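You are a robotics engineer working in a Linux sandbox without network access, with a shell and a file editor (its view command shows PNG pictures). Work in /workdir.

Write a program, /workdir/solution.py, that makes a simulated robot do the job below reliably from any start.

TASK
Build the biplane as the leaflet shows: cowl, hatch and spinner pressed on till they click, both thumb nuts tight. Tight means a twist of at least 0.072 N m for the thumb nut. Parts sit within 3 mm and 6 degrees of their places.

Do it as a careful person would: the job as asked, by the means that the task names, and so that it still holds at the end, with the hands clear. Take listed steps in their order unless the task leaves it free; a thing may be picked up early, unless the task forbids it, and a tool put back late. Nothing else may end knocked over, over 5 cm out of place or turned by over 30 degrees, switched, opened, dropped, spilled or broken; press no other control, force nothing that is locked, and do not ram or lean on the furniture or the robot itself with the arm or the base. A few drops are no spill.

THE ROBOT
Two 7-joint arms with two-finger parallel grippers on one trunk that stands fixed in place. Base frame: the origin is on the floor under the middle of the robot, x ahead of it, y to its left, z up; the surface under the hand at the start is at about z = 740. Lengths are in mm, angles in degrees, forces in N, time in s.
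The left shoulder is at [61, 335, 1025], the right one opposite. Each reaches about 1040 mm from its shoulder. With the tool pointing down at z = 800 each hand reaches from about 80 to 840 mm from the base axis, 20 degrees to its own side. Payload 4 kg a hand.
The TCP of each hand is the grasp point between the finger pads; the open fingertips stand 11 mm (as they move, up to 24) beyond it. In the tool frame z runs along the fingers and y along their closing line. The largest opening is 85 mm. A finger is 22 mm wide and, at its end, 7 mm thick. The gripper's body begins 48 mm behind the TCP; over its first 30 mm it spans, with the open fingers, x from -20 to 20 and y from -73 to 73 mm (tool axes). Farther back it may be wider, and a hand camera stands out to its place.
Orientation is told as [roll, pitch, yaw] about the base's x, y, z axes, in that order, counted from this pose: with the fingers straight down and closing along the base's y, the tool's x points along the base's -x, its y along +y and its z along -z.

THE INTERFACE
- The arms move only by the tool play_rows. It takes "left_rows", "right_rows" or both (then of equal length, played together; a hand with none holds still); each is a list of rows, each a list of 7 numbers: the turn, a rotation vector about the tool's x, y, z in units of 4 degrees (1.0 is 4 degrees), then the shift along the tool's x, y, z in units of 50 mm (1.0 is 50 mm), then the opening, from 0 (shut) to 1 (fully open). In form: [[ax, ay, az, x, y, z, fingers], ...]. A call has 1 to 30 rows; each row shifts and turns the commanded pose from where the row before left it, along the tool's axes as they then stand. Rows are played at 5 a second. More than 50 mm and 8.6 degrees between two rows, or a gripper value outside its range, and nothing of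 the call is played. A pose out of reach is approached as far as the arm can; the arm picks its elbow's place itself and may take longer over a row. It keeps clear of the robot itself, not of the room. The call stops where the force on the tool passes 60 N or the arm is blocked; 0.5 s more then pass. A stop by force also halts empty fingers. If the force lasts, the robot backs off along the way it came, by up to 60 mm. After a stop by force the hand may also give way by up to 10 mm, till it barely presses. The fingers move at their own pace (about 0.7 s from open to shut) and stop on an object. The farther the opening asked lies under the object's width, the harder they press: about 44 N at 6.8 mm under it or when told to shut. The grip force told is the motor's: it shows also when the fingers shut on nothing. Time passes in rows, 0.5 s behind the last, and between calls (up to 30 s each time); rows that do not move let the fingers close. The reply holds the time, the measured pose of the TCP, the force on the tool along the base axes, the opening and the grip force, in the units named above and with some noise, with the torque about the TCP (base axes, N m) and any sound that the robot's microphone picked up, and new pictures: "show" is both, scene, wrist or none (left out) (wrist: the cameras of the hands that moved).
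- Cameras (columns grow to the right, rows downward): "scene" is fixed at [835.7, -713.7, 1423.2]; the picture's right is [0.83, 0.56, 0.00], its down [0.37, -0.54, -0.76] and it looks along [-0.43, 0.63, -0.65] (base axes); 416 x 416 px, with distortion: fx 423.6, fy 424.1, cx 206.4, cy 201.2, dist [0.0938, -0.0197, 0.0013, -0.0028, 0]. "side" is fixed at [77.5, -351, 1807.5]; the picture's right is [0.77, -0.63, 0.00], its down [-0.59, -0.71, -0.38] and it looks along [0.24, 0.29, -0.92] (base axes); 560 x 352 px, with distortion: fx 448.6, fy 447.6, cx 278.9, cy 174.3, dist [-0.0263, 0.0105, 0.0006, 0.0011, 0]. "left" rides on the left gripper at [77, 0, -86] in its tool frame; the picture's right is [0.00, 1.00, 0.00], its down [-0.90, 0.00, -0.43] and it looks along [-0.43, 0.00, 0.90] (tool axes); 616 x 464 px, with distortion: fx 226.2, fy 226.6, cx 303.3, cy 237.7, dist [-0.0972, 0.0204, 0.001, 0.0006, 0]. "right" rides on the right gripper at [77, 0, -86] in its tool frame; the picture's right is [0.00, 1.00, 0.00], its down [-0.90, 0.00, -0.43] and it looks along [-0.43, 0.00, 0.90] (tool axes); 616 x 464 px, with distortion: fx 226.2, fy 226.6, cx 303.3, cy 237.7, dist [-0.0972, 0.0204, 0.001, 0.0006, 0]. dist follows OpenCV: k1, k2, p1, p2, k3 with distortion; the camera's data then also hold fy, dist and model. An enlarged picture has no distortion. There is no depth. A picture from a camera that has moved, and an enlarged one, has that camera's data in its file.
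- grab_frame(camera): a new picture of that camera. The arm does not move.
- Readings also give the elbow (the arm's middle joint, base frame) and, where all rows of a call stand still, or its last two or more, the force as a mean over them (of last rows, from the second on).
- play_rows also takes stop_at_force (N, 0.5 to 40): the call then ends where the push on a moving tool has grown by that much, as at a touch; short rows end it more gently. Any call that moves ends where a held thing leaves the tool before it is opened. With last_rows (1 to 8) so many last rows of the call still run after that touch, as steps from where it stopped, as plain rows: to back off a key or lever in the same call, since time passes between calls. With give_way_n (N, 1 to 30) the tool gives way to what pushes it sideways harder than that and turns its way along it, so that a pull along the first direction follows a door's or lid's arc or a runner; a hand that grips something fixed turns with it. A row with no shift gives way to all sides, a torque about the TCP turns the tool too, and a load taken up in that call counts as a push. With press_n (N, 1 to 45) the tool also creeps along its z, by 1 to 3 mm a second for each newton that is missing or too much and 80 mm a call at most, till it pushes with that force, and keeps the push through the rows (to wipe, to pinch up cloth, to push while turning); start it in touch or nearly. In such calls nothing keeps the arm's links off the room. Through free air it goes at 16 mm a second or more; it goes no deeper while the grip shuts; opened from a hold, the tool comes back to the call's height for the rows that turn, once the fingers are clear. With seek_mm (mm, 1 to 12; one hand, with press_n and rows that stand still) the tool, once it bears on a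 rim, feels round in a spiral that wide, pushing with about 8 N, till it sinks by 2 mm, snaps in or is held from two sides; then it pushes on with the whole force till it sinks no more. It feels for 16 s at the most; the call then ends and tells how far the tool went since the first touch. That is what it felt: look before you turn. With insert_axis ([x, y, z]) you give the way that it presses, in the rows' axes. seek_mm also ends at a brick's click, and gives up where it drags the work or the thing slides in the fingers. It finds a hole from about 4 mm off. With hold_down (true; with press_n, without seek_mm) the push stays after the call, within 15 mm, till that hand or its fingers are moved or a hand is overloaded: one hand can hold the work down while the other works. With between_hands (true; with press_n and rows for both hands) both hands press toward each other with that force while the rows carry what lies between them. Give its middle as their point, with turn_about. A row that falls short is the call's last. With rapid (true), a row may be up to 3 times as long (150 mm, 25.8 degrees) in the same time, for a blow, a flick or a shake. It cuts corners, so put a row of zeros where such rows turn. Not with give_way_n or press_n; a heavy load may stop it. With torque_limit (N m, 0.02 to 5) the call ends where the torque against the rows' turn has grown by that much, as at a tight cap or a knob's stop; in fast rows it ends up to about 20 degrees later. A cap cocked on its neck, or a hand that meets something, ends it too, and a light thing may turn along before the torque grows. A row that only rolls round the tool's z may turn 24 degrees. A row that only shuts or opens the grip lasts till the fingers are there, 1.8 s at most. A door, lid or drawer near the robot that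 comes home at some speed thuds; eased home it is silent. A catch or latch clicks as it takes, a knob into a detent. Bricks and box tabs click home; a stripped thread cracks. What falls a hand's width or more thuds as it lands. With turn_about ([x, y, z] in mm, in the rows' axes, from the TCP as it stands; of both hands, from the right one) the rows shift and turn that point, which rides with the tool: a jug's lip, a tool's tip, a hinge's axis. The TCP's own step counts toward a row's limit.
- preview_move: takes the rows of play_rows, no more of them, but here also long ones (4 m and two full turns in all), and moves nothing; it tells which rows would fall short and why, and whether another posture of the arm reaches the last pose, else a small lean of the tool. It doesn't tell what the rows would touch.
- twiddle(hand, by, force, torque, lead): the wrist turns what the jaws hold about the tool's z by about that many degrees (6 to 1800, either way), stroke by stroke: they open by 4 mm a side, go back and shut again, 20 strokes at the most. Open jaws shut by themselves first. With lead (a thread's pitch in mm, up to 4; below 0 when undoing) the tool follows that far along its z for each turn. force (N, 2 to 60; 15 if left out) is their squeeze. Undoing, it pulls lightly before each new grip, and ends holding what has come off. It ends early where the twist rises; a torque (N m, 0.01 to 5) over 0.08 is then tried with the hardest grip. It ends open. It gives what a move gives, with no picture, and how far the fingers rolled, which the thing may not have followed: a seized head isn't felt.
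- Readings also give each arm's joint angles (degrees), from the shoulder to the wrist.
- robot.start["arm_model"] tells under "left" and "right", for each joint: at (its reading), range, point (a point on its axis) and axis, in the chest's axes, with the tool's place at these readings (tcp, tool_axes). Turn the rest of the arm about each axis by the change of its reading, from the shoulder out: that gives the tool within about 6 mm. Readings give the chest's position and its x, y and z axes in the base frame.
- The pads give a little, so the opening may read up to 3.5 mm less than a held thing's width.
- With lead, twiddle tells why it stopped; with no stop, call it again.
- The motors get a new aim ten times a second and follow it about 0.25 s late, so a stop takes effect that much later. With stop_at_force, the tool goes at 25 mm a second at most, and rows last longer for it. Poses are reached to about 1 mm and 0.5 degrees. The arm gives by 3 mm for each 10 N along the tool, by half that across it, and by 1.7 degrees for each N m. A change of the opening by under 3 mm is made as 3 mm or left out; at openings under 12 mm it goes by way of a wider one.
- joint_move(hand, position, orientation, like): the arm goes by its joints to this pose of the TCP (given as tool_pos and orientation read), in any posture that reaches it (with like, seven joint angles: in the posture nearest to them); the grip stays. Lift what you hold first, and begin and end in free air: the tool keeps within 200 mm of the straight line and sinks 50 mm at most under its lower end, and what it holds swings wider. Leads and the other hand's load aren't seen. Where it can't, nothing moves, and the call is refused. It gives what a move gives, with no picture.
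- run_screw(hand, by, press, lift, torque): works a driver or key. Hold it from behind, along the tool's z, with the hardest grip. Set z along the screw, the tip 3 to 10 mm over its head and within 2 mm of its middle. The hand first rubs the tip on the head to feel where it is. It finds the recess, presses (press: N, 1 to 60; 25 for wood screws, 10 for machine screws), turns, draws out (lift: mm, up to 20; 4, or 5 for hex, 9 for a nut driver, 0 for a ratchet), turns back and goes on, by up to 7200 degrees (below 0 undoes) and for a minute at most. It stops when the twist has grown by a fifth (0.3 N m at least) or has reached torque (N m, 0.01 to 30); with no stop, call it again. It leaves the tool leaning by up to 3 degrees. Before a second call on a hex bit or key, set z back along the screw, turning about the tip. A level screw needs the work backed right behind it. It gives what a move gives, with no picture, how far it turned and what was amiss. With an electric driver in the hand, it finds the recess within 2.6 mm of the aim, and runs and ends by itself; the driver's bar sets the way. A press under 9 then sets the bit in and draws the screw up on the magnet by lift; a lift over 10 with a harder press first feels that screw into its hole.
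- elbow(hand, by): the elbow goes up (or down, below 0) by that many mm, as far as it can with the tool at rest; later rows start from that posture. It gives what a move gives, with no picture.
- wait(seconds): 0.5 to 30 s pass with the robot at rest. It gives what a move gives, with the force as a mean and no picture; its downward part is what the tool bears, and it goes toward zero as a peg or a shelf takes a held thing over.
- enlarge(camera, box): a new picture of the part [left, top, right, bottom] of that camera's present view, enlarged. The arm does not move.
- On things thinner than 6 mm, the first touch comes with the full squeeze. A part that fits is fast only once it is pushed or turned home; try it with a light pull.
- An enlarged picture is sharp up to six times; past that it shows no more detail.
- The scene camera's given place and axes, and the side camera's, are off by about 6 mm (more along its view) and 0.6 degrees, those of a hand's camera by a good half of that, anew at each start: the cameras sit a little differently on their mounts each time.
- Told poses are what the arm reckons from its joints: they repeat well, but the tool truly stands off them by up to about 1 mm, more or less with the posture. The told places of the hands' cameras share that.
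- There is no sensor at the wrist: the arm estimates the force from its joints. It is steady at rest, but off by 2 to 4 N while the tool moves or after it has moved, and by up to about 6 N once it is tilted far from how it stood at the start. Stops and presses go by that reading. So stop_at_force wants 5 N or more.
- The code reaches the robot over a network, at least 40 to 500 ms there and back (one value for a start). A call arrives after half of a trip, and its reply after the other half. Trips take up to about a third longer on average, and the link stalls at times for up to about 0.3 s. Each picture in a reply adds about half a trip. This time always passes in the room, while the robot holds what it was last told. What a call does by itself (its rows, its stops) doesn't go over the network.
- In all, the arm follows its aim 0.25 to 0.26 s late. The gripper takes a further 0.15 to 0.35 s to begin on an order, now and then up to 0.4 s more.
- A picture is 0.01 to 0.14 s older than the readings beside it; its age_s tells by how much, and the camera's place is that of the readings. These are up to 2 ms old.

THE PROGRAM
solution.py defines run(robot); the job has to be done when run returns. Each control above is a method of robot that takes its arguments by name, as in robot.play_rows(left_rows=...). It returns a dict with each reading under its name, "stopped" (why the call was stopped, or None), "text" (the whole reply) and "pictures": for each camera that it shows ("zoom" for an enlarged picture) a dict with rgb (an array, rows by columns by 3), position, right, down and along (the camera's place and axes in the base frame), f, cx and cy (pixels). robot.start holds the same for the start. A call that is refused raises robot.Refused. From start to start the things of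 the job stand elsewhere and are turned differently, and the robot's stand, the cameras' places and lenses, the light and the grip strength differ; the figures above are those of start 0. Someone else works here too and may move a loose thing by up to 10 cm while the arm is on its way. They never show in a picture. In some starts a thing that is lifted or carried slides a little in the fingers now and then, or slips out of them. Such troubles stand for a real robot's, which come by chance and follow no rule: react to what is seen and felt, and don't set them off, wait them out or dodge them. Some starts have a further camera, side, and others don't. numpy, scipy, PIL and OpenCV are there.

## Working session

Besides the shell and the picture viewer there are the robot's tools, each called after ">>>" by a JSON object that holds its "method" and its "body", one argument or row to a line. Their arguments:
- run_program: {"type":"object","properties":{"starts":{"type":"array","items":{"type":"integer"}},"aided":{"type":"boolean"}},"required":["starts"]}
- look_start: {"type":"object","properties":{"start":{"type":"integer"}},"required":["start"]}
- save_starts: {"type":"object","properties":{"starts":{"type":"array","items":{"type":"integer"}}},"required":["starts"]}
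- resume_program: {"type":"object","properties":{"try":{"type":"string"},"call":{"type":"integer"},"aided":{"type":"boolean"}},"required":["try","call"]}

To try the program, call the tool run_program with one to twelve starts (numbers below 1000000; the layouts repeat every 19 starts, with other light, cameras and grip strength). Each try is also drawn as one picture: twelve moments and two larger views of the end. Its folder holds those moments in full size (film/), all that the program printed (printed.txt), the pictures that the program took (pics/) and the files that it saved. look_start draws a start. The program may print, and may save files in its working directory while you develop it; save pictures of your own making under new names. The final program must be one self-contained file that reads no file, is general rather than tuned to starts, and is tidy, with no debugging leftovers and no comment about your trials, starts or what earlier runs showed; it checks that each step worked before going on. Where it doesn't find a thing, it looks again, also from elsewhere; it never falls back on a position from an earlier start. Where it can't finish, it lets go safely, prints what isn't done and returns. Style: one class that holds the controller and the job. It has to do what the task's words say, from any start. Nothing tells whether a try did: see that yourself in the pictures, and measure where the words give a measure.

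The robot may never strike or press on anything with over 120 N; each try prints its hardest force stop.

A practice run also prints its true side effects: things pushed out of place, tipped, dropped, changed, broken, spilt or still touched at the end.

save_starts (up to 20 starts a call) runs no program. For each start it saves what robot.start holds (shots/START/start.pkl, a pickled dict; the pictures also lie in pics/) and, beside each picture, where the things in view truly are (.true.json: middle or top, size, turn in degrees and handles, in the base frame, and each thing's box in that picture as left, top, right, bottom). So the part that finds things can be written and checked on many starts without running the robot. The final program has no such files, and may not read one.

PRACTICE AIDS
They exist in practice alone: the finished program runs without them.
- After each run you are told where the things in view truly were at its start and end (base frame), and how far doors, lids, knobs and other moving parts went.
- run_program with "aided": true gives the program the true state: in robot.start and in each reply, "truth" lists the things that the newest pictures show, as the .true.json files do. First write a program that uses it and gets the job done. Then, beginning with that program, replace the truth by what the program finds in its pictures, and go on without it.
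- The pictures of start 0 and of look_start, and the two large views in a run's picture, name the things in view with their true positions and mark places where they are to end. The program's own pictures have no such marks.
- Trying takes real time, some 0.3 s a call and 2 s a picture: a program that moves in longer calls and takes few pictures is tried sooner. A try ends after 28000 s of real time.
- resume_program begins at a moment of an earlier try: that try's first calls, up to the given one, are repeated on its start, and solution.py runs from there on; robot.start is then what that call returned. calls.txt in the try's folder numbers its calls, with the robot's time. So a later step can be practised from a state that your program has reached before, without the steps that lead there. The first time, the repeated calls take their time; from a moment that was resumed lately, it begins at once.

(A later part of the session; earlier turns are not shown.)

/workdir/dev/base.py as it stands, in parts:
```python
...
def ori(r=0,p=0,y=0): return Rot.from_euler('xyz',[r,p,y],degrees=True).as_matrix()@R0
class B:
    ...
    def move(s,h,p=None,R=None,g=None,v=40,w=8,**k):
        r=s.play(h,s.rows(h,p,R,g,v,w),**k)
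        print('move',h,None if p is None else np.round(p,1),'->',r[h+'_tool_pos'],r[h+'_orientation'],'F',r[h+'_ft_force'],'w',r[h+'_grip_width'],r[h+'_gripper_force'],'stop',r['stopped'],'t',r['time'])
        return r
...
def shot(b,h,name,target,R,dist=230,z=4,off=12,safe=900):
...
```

```bash
cd /workdir && cat > dev/mont.py <<'E'
import sys,cv2,numpy as np,glob,os
# usage: mont.py out cols scale files...
out,cols,sc=sys.argv[1],int(sys.argv[2]),float(sys.argv[3])
ims=[]
for f in sys.argv[4:]:
    im=cv2.imread(f)
    c=np.zeros((464,616,3),np.uint8); k=min(464/im.shape[0],616/im.shape[1])
    if abs(k-1)>0.02: im=cv2.resize(im,None,fx=k,fy=k,interpolation=cv2.INTER_AREA)
    c[:min(464,im.shape[0]),:min(616,im.shape[1])]=im[:464,:616]
    if sc!=1: c=cv2.resize(c,None,fx=sc,fy=sc,interpolation=cv2.INTER_AREA if sc<1 else cv2.INTER_CUBIC)
    cv2.putText(c,os.path.basename(f)[:-4],(3,14),0,0.5,(255,255,0),1)
    ims.append(c)
while len(ims)%cols: ims.append(ims[0]*0)
cv2.imwrite(out,np.vstack([np.hstack(ims[i:i+cols]) for i in range(0,len(ims),cols)]))
E
d=runs/005_start0; python3 dev/mont.py tmp/m.png 3 1 $d/{top0,top1,top0f,top2,top3,nose,side0,side1}.png
```

```text
(no output)
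```

View /workdir/tmp/m.png

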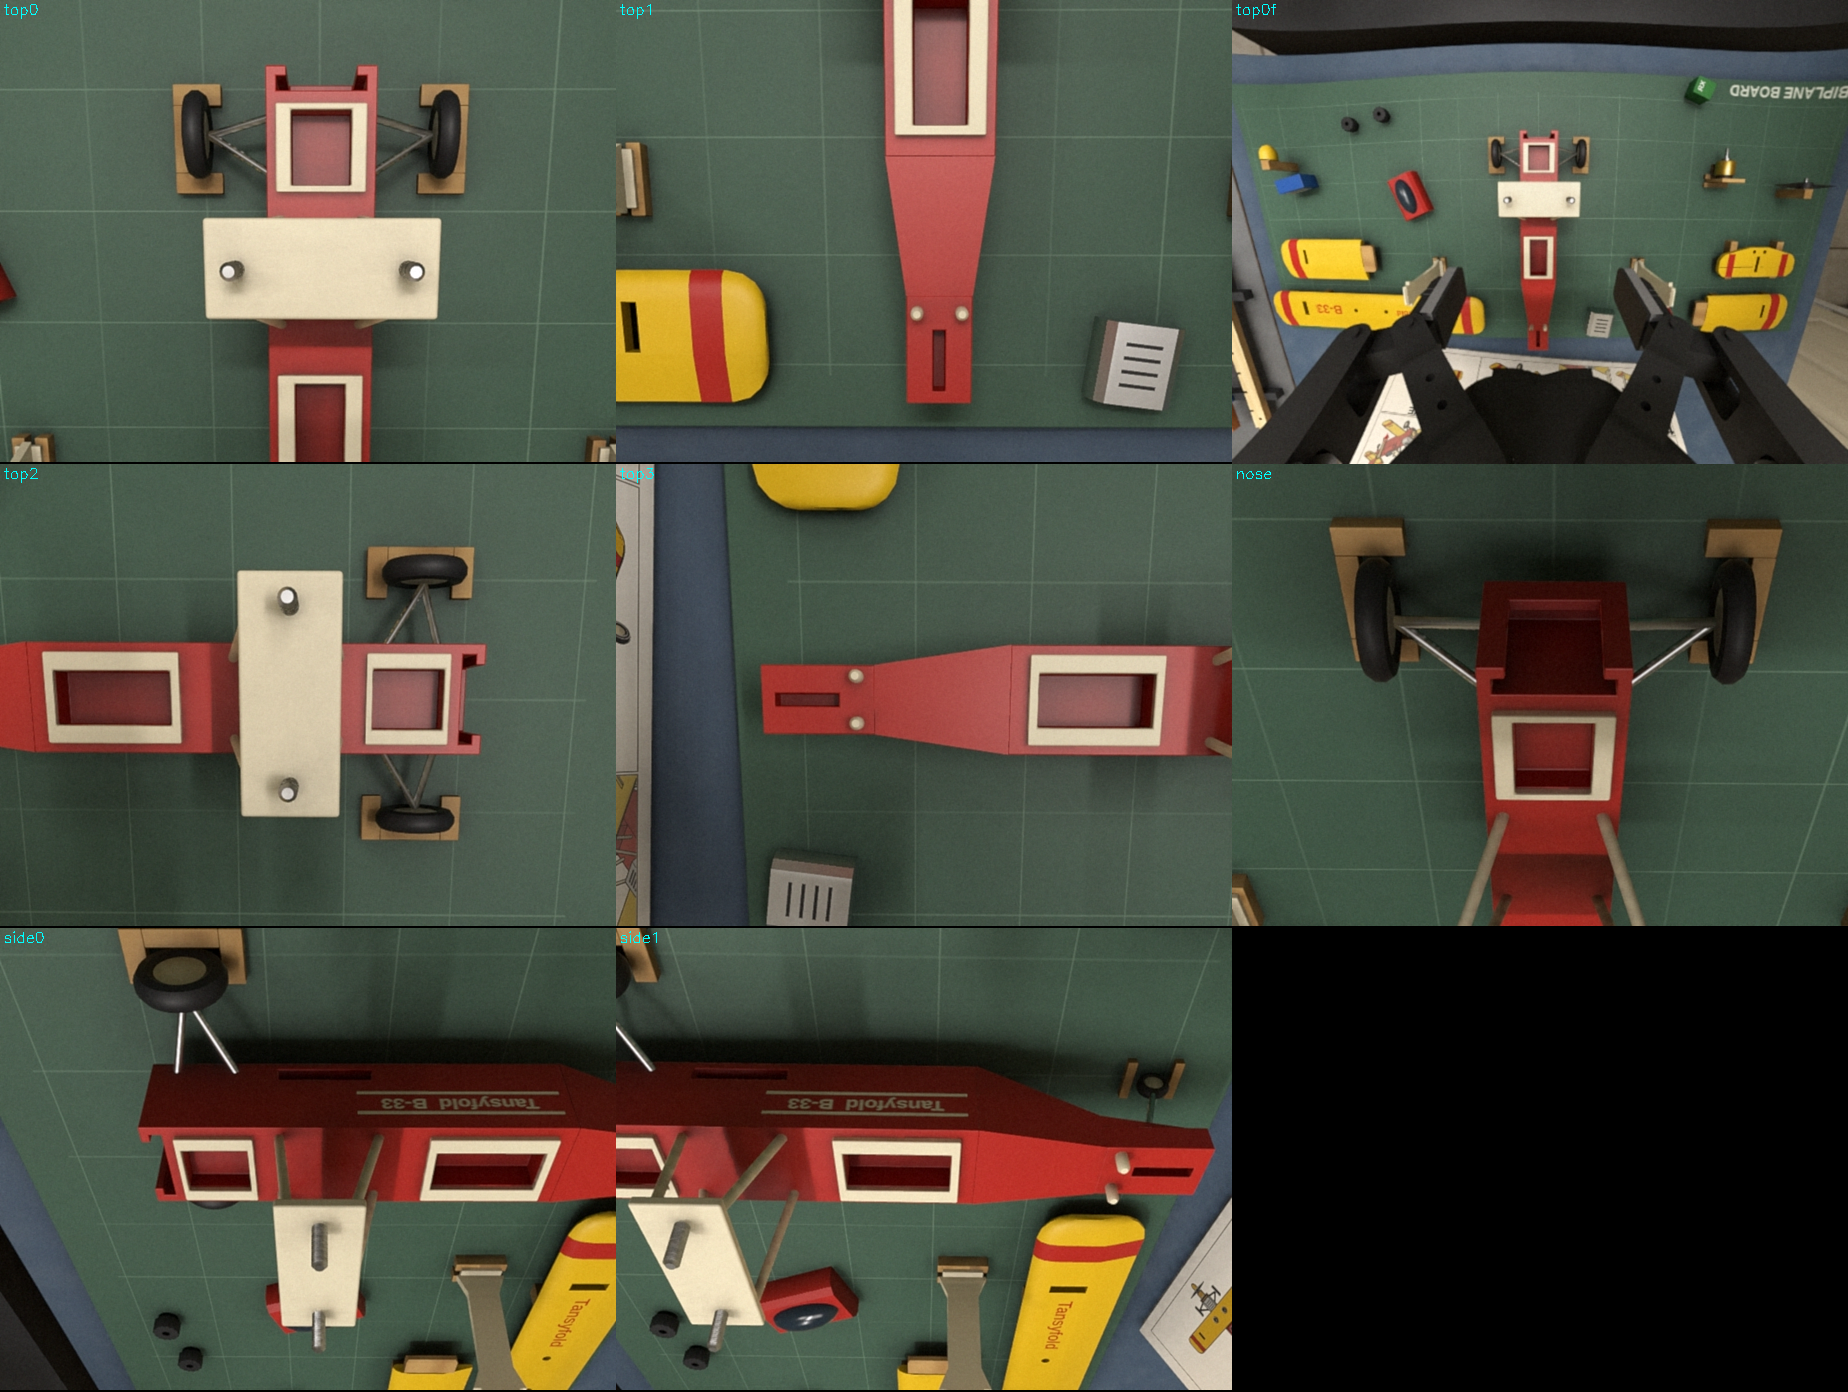

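```bash
cd /workdir && cat > dev/e3.py <<'E'
def run(robot):
    b=B(robot)
    r=b.move('right',[400,-450,1071],ori())
    h='left'
    T=ori(0,13.6,0); S=ori(0,-30,0)
    shot(b,h,'motorT',[337,170,768],T,z=6,dist=220)
    shot(b,h,'propT',[359,270,782],T,z=6,dist=220)
    shot(b,h,'tailT',[464,240,766],T,z=4.5,dist=220)
    shot(b,h,'lwT',[543,232,768],T,z=3.5,dist=220)
    shot(b,h,'finT',[545,114,781],T,z=6,dist=230)
    shot(b,h,'strutT',[476,70,800],T,z=6,dist=240)
    shot(b,h,'motorS',[337,170,768],S,z=6,dist=220)
    shot(b,h,'propS',[359,270,775],S,z=6,dist=220)
    shot(b,h,'tailS',[464,240,766],S,z=4.5,dist=220)
    shot(b,h,'strutS',[476,70,795],S,z=5,dist=240)
    shot(b,h,'finS',[545,114,781],S,z=6,dist=230)
    S=ori(0,-35,-90)
    shot(b,h,'motorY',[337,170,768],S,z=6,dist=220)
    shot(b,h,'propY',[359,270,775],S,z=6,dist=220)
    shot(b,h,'strutY',[476,70,795],S,z=5,dist=240)
    shot(b,h,'finY',[545,114,781],S,z=6,dist=230)
    shot(b,h,'lwY',[500,280,765],S,z=3.5,dist=220)
    b.move(h,[400,300,1050],ori())
    h='right'
    S=ori(0,-30,0)
    shot(b,h,'spinT',[319,-405,781],T,z=6,dist=200)
    shot(b,h,'nutT',[280,-285,758],T,z=6,dist=200)
    shot(b,h,'hatchT',[378,-231,766],T,z=6,dist=220)
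    shot(b,h,'rwT',[463,-361,768],T,z=3.5,dist=220)
    shot(b,h,'uwT',[543,-305,768],T,z=2.4,dist=300)
    shot(b,h,'spinS',[335,-400,770],S,z=6,dist=200)
    shot(b,h,'uwS',[500,-305,768],S,z=2.4,dist=300)
    S=ori(0,-35,90)
    shot(b,h,'spinY',[335,-400,770],S,z=6,dist=200)
    shot(b,h,'hatchY',[378,-231,766],S,z=6,dist=220)
    shot(b,h,'nutY',[280,-285,758],S,z=6,dist=200)
    shot(b,h,'rwY',[500,-420,765],S,z=3.5,dist=220)
E
cat dev/base.py dev/e3.py > solution.py
```

```text
(no output)
```

>>> {"method": "run_program", "body": {
  "starts": [0]
}}

```text
start 0: the program ran to its end; ended at 104 s after 111 calls; force stops 0; side effects: none; picture: runs/006_start0/film.png
truly, at the start (base frame, mm): lower wing middle [543.0, 232.0, 768.0], turned -90.0 degrees; lower wing middle [463.0, -361.0, 768.0], turned -90.0 degrees; wing strut middle [476.0, 70.0, 799.0], turned -90.0 degrees; wing strut middle [476.0, -200.0, 799.0], turned -90.0 degrees; upper wing middle [543.0, -305.0, 768.0], turned -90.0 degrees; tailplane middle [464.0, 240.0, 766.0], turned -90.0 degrees; tail fin middle [545.0, 114.0, 781.0], turned -90.0 degrees; micro receiver middle [249.0, 130.0, 762.0], turned 160.0 degrees; two-cell battery middle [358.0, -392.0, 764.0], turned -167.0 degrees; nose motor middle [337.0, 170.0, 768.0], turned -90.0 degrees; small propeller middle [359.0, 270.0, 782.0], turned -90.0 degrees; thumb nut middle [276.0, -262.0, 758.0], turned 121.0 degrees; thumb nut middle [285.0, -307.0, 758.0], turned 47.0 degrees; top cowl middle [555.0, 23.0, 761.0], turned -97.0 degrees; canopy hatch middle [378.0, -231.0, 766.0], turned -68.0 degrees; spinner cone middle [319.0, -405.0, 781.0], turned -90.0 degrees
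truly, at the end (base frame, mm): lower wing middle [543.0, 232.0, 768.0], turned -90.0 degrees; lower wing middle [463.0, -361.0, 768.0], turned -90.0 degrees; wing strut middle [476.0, 70.0, 799.0], turned -90.0 degrees; wing strut middle [476.0, -200.0, 799.0], turned -90.0 degrees; upper wing middle [543.0, -305.0, 768.0], turned -90.0 degrees; tailplane middle [464.0, 240.0, 766.0], turned -90.0 degrees; tail fin middle [545.0, 114.0, 781.0], turned -90.0 degrees; micro receiver middle [249.0, 130.0, 762.0], turned 160.0 degrees; two-cell battery middle [358.0, -392.0, 764.0], turned -167.0 degrees; nose motor middle [337.0, 170.0, 768.0], turned -90.0 degrees; small propeller middle [359.0, 270.0, 782.0], turned -90.0 degrees; thumb nut middle [276.0, -262.0, 758.0], turned 121.0 degrees; thumb nut middle [285.0, -307.0, 758.0], turned 47.0 degrees; top cowl middle [555.0, 23.0, 761.0], turned -97.0 degrees; canopy hatch middle [378.0, -231.0, 766.0], turned -68.0 degrees; spinner cone middle [319.0, -405.0, 781.0], turned -90.0 degrees
5.   856.3] -> [334.7, -284.4, 856.4] [0.3, 13.8, 0.0] F [1.0, -1.0, -1.0] w 85.3 0.1 stop None t 69.2
move right [ 334.6 -284.1  900. ] -> [334.9, -284.1, 899.8] [0.3, 13.6, 0.0] F [0.3, -0.9, -1.3] w 85.3 0.1 stop None t 71.5
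move right [ 432.6 -231.   900. ] -> [432.5, -231.2, 899.5] [0.0, 14.0, -0.1] F [0.3, -0.1, -1.1] w 85.3 0.0 stop None t 72.7
move right [ 432.6 -231.   884.3] -> [432.8, -231.3, 885.1] [0.2, 13.4, 0.3] F [0.7, 0.3, -0.5] w 85.3 0.0 stop None t 73.5
move right [ 432.9 -231.6  900. ] -> [432.9, -231.4, 900.3] [0.3, 13.3, 0.3] F [0.8, -0.4, -1.3] w 85.3 0.0 stop None t 75.6
move right [ 517.6 -361.   900. ] -> [517.2, -361.7, 900.5] [-0.2, 13.5, -0.2] F [0.9, -0.5, -0.4] w 85.3 0.0 stop None t 77.2
move right [ 517.6 -361.   886.3] -> [518.2, -360.6, 886.1] [0.1, 13.7, -0.1] F [0.9, -0.8, -0.9] w 85.3 0.1 stop None t 78.0
move right [ 518.1 -360.6  900. ] -> [517.4, -360.9, 900.1] [0.1, 13.6, 0.0] F [1.0, -0.8, -1.4] w 85.3 0.0 stop None t 80.1
move right [ 597.6 -305.   966.3] -> [597.5, -304.7, 965.6] [0.2, 13.8, -0.1] F [-0.6, -2.3, -2.5] w 85.3 0.0 stop None t 81.3
move right [ 306.8 -400.   900. ] -> [344.4, -389.5, 908.6] [-0.2, -24.4, 0.2] F [1.2, -1.4, -0.9] w 85.3 0.1 stop None t 85.7
move right [ 306.8 -400.   878.9] -> [344.1, -389.9, 908.7] [-0.2, -24.4, 0.2] F [1.0, -0.4, -1.4] w 85.3 0.0 stop None t 86.6
move right [ 402.8 -305.   949.3] -> [402.5, -304.6, 949.6] [-0.1, -30.0, 0.0] F [0.3, -0.5, -1.3] w 85.3 0.1 stop None t 89.1
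move right [ 335.  -437.6  900. ] -> [354.3, -397.2, 914.7] [1.3, -33.7, 62.1] F [-0.2, 0.1, 0.4] w 85.3 0.2 stop None t 93.5
move right [ 335.  -437.6  876. ] -> [353.7, -396.2, 914.7] [1.4, -33.6, 62.6] F [-0.4, 0.1, 0.4] w 85.3 0.0 stop None t 94.3
move right [ 378.  -283.6  900. ] -> [355.6, -384.9, 914.5] [1.3, -33.6, 64.6] F [1.5, 0.0, -0.4] w 85.3 0.2 stop None t 96.4
move right [ 378.  -283.6  885.2] -> [356.3, -374.5, 912.2] [1.1, -33.5, 66.8] F [-0.1, 0.7, 0.1] w 85.3 0.0 stop None t 97.2
move right [ 280.  -322.6  900. ] -> [338.2, -362.1, 909.7] [0.7, -33.8, 71.8] F [0.5, 0.8, -0.1] w 85.3 0.1 stop None t 99.3
move right [ 280.  -322.6  864. ] -> [331.0, -355.8, 905.5] [0.8, -33.8, 73.2] F [0.8, 1.5, -1.0] w 85.3 0.1 stop None t 100.1
move right [ 500.  -472.6  900. ] -> [331.1, -355.9, 905.6] [0.8, -33.8, 73.2] F [0.7, 1.5, -1.0] w 85.3 0.0 stop None t 102.2
move right [ 500.  -472.6  884.2] -> [332.4, -355.9, 905.4] [0.8, -33.8, 73.2] F [1.5, 1.3, -1.2] w 85.3 0.0 stop None t 103.0
```

```bash
cd /workdir; d=$(ls -d runs/* | tail -1); python3 dev/mont.py tmp/m.png 3 1 $d/{motor,prop,strut,fin}{T,S,Y}.png;  python3 dev/mont.py tmp/m2.png 3 1 $d/{tailT,tailS,lwT,lwY,spinT,spinS,spinY,nutT,nutY,hatchT,hatchY,rwT,rwY,uwT,uwS}.png
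```

```text
(no output)
```

View /workdir/tmp/m.png

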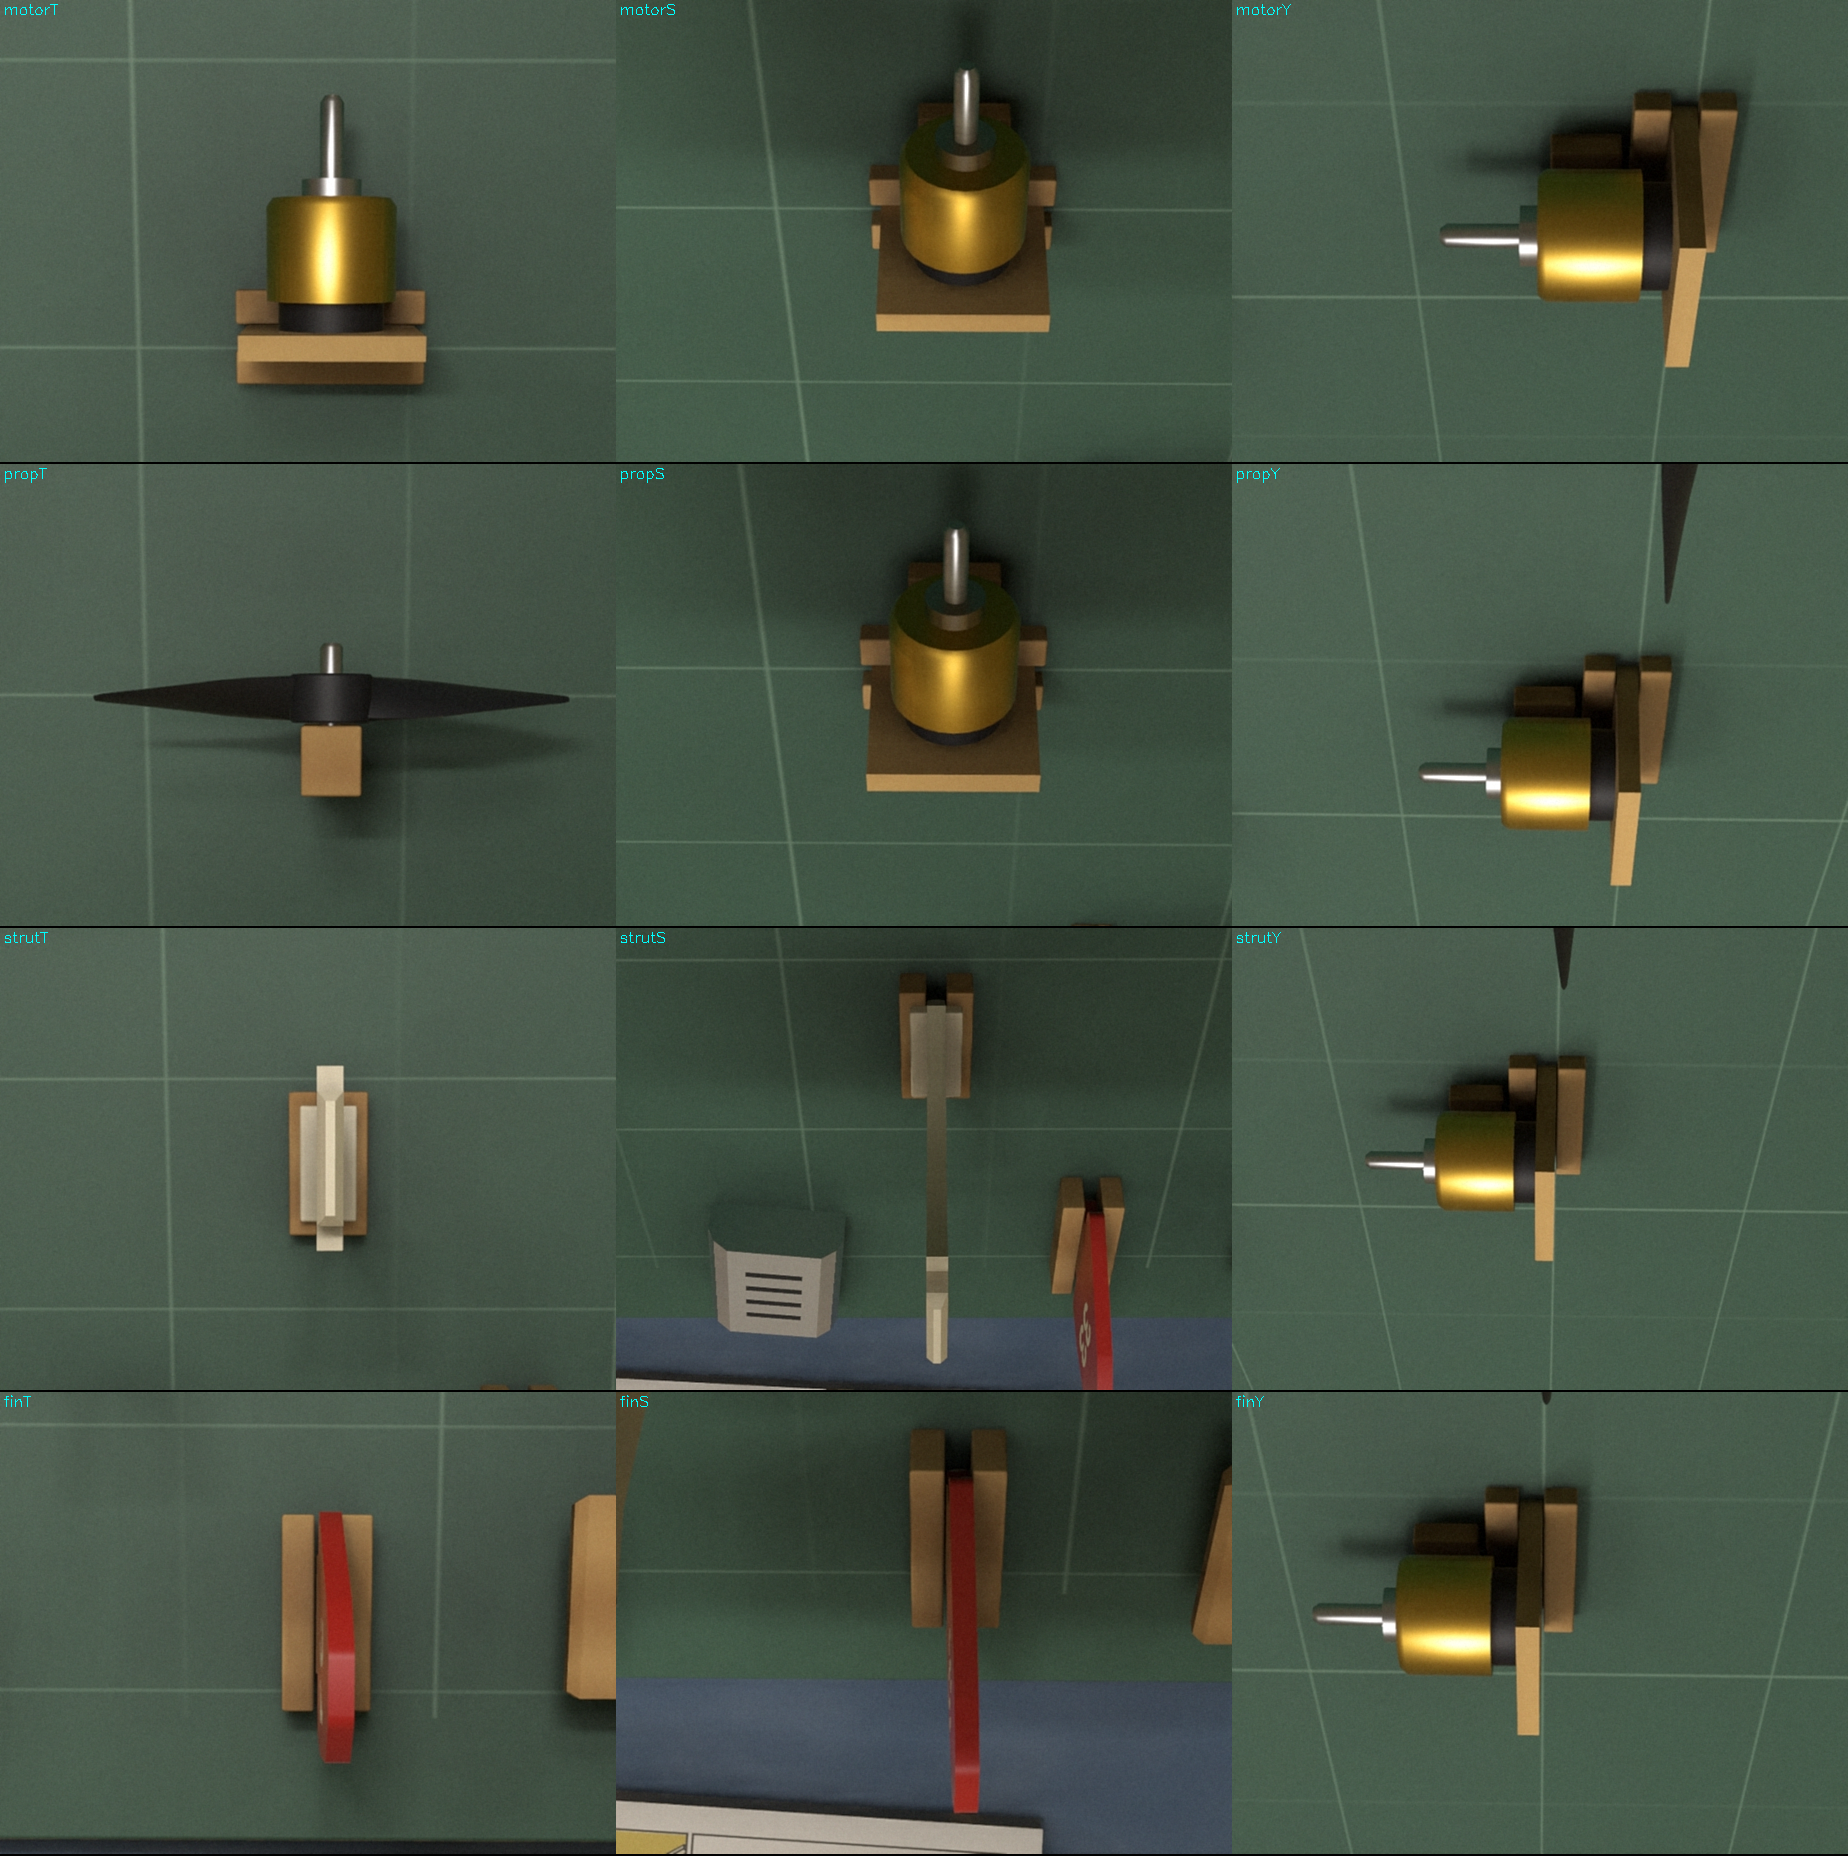

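View /workdir/tmp/m2.png

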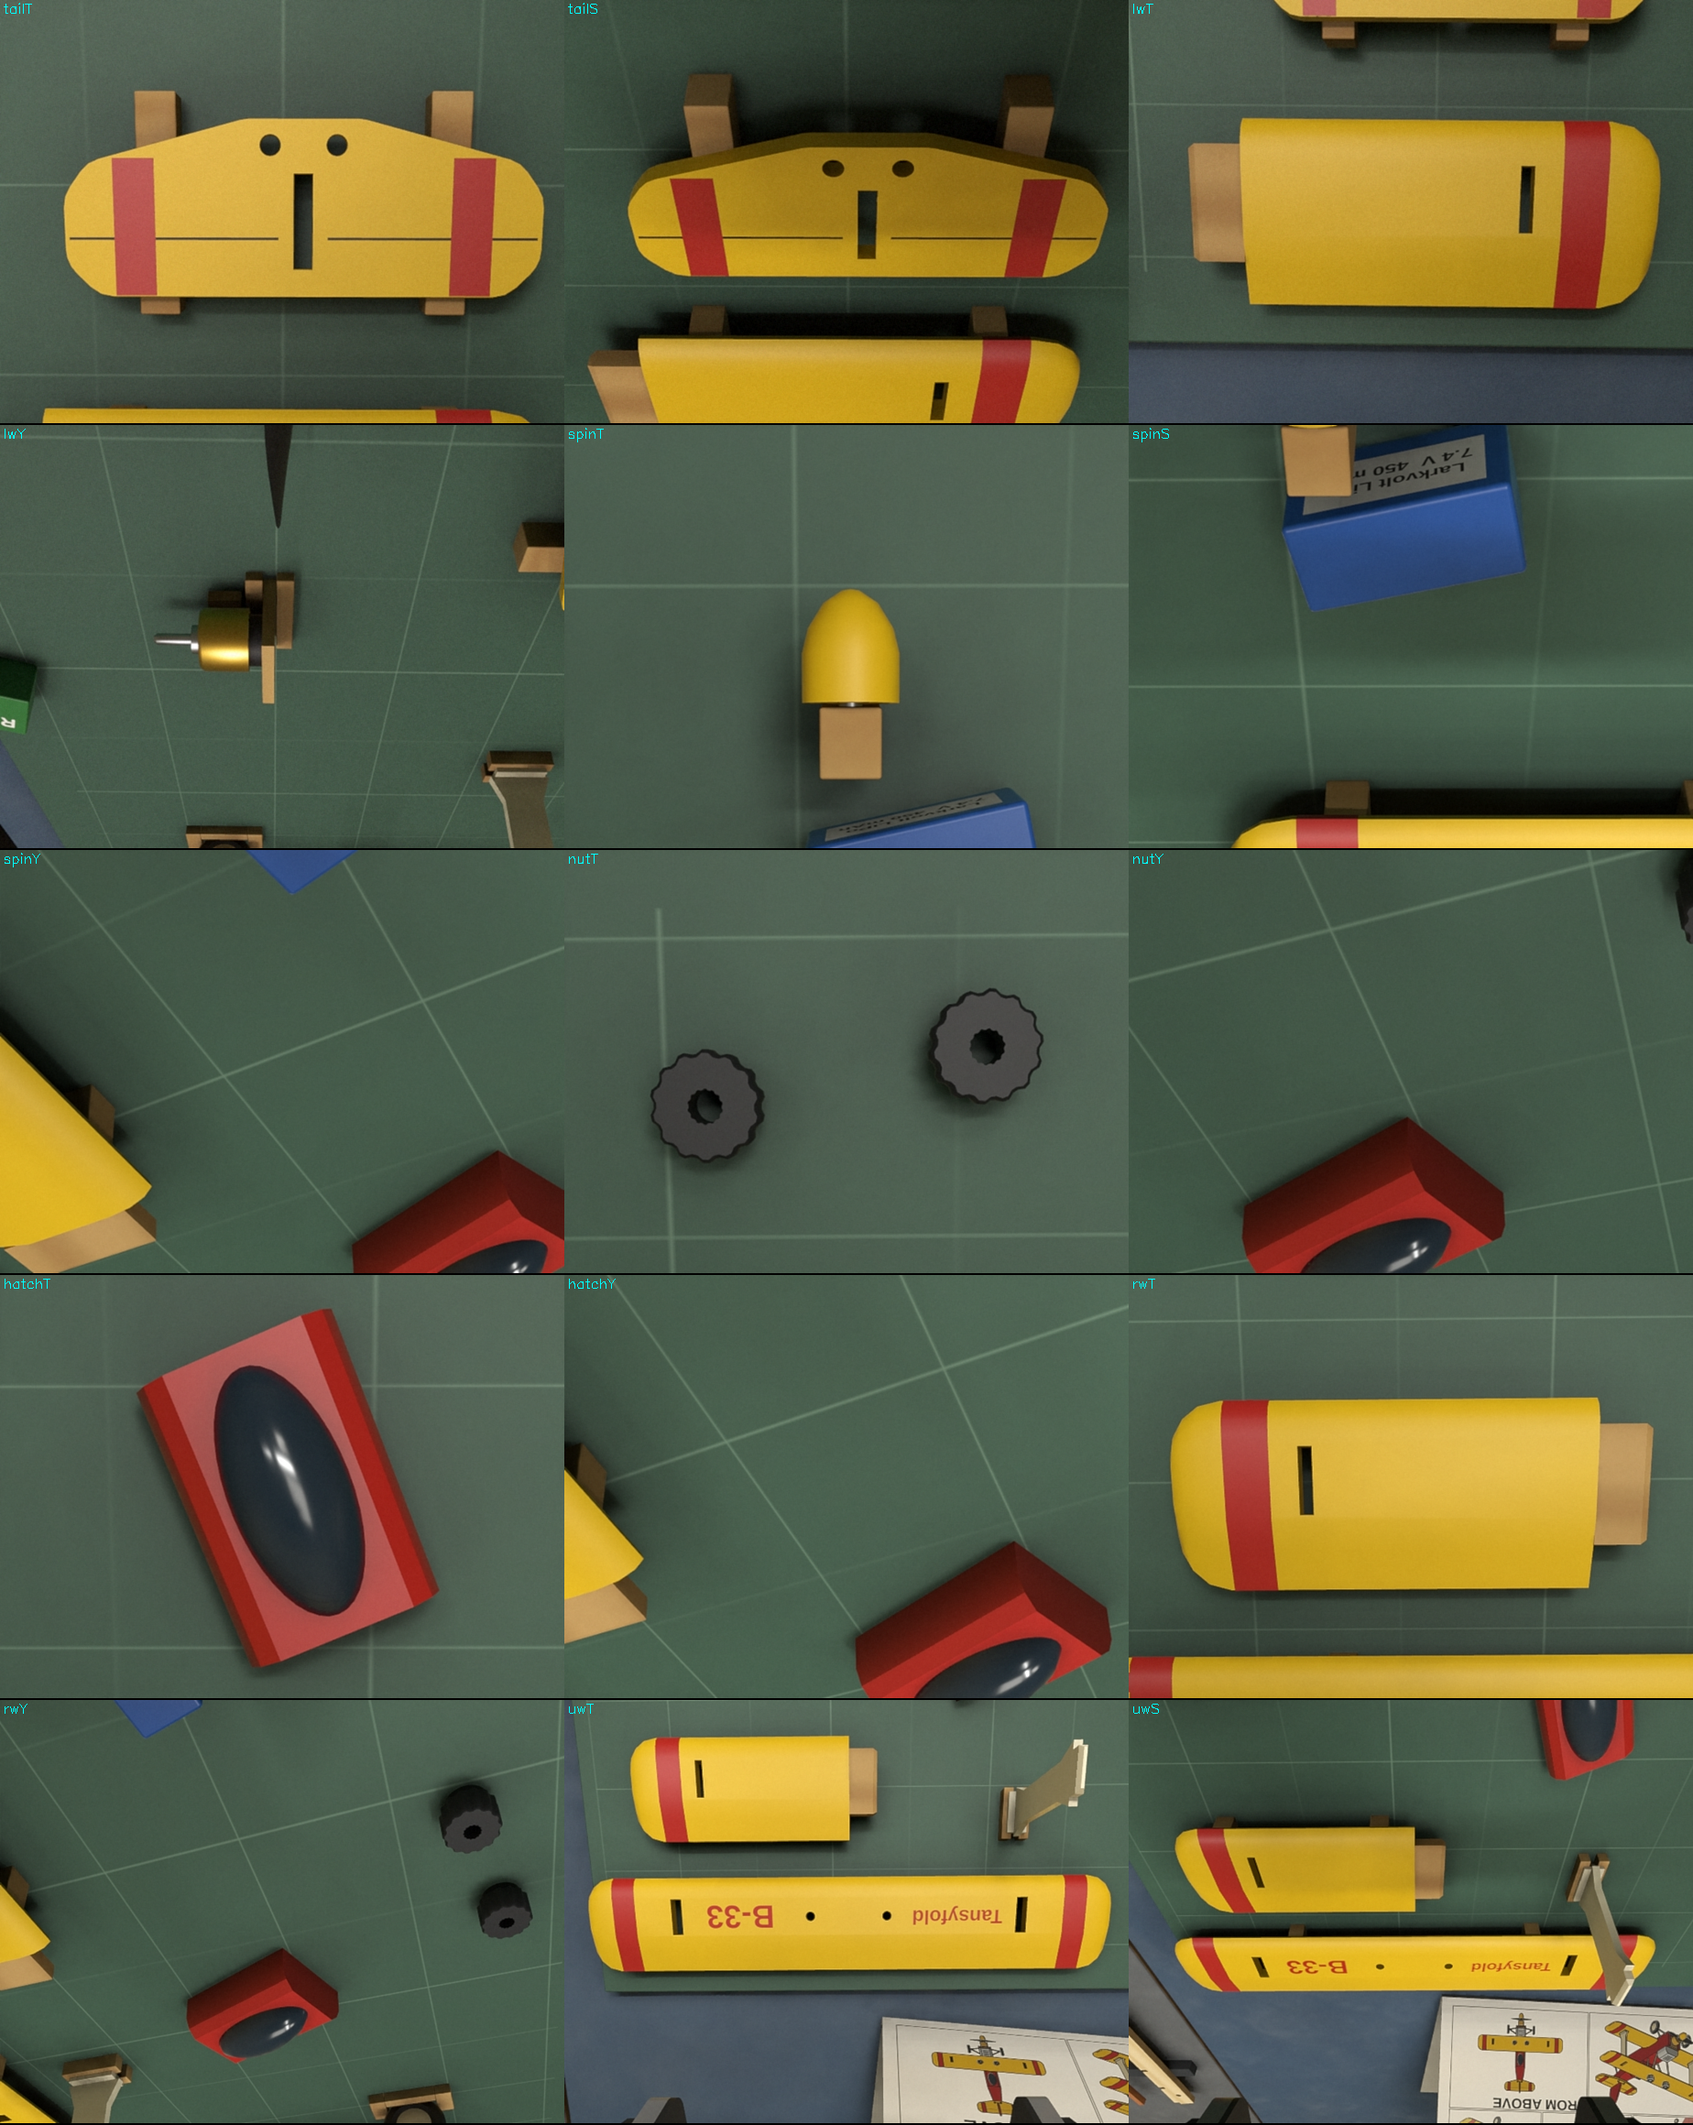

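```bash
cd /workdir && cat > dev/tri.py <<'E'
import pickle,numpy as np
def L(n): return pickle.load(open(n+'.pkl','rb'))['pic']
def ray(p,u,v):
    d=p['right']*(u-p['cx'])/p['f']+p['down']*(v-p['cy'])/p.get('fy',p['f'])+p['along']; return p['position'],d/np.linalg.norm(d)
def tri(*obs):
    A=np.zeros((3,3));b=np.zeros(3);rs=[ray(*o) for o in obs]
    for o,d in rs: M=np.eye(3)-np.outer(d,d);A+=M;b+=M@o
    x=np.linalg.solve(A,b); return np.round(x,1),np.round([np.linalg.norm(np.cross(x-o,d)) for o,d in rs],1)
def onp(p,u,v,ax,val):
    o,d=ray(p,u,v); return np.round(o+d*(val-o[ax])/d[ax],1)
E
cat > tmp/t.py <<'E'
import sys; sys.path.insert(0,'dev')
from tri import *
d='runs/005_start0/'
t0,t1,t2,t3,no,s0,s1=[L(d+n) for n in 'top0 top1 top2 top3 nose side0 side1'.split()]
print({k:v for k,v in t0.items() if k!='rgb'},t0['rgb'].shape)
print('front frame', tri((t0,276,103),(no,261,252),(t2,451,191),(s0,186,263)), tri((t0,366,191),(no,377,336),(t2,365,280),(s0,255,213)))
print('platform',tri((t0,440,218),(t2,340,352),(s0,274,278)),tri((t0,207,318),(t2,238,107),(s0,356,398)))
print('stud',tri((t0,416,272),(t2,287,329),(s0,319,338)),tri((t0,228,272),(t2,287,132),(s0,319,418)))
print('rear frame',tri((t1,369,134),(t3,411,282),(s1,344,215)),tri((t1,279,134),(t3,413,192),(s1,340,275)))
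print('tail',tri((t1,355,403),(t3,147,269),(s1,598,221)))
print('peg',tri((t1,346,314),(t3,240,259),(s1,507,243)))
print('nose',tri((t0,377,66),(no,400,206),(s0,139,200)),tri((no,394,118),(s0,153,137)))
print('slot',tri((s0,278,143),(s1,78,142)),tri((s0,372,151),(s1,172,150)))
E
python3 tmp/t.py
```

```text
{'position': array([ 370.2,  -63.8, 1041. ]), 'right': array([ 0.0027,  1.    , -0.0029]), 'down': array([ 0.9783, -0.0021,  0.2073]), 'along': array([ 0.2073, -0.0034, -0.9783]), 'f': 646.0, 'cx': 310.9, 'cy': 378.7, 'age_s': 0.089} (462, 616, 3)
front frame (array([326.3, -78.1, 810.4]), array([2.6, 1.5, 4.9, 4.5])) (array([354.9, -48.4, 812.6]), array([3.1, 2. , 4.6, 5.4]))
platform (array([365.2, -32.1, 860.6]), array([3. , 3.9, 4.1])) (array([392.4, -96.3, 860.7]), array([3.1, 4.1, 4.4]))
stud (array([378.9, -40.6, 876. ]), array([3. , 3.6, 3.5])) (array([378.9, -88.2, 874.5]), array([3. , 3.8, 3.9]))
rear frame (array([466.8, -48.2, 814.5]), array([2.4, 3.6, 3.1])) (array([467. , -78.1, 814.9]), array([2.6, 3.6, 3. ]))
tail (array([559.1, -51.9, 811.1]), array([2.6, 4.1, 2.9]))
peg (array([525.7, -55.7, 819.2]), array([2.5, 4. , 3.1]))
nose (array([315.6, -43.8, 809.8]), array([2.7, 1.8, 4.1])) (array([316.8, -44.7, 771. ]), array([3.1, 3.1]))
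slot (array([367.3, -48.3, 773.3]), array([0.3, 0.3])) (array([403.9, -49.9, 775.9]), array([0.6, 0.6]))
```

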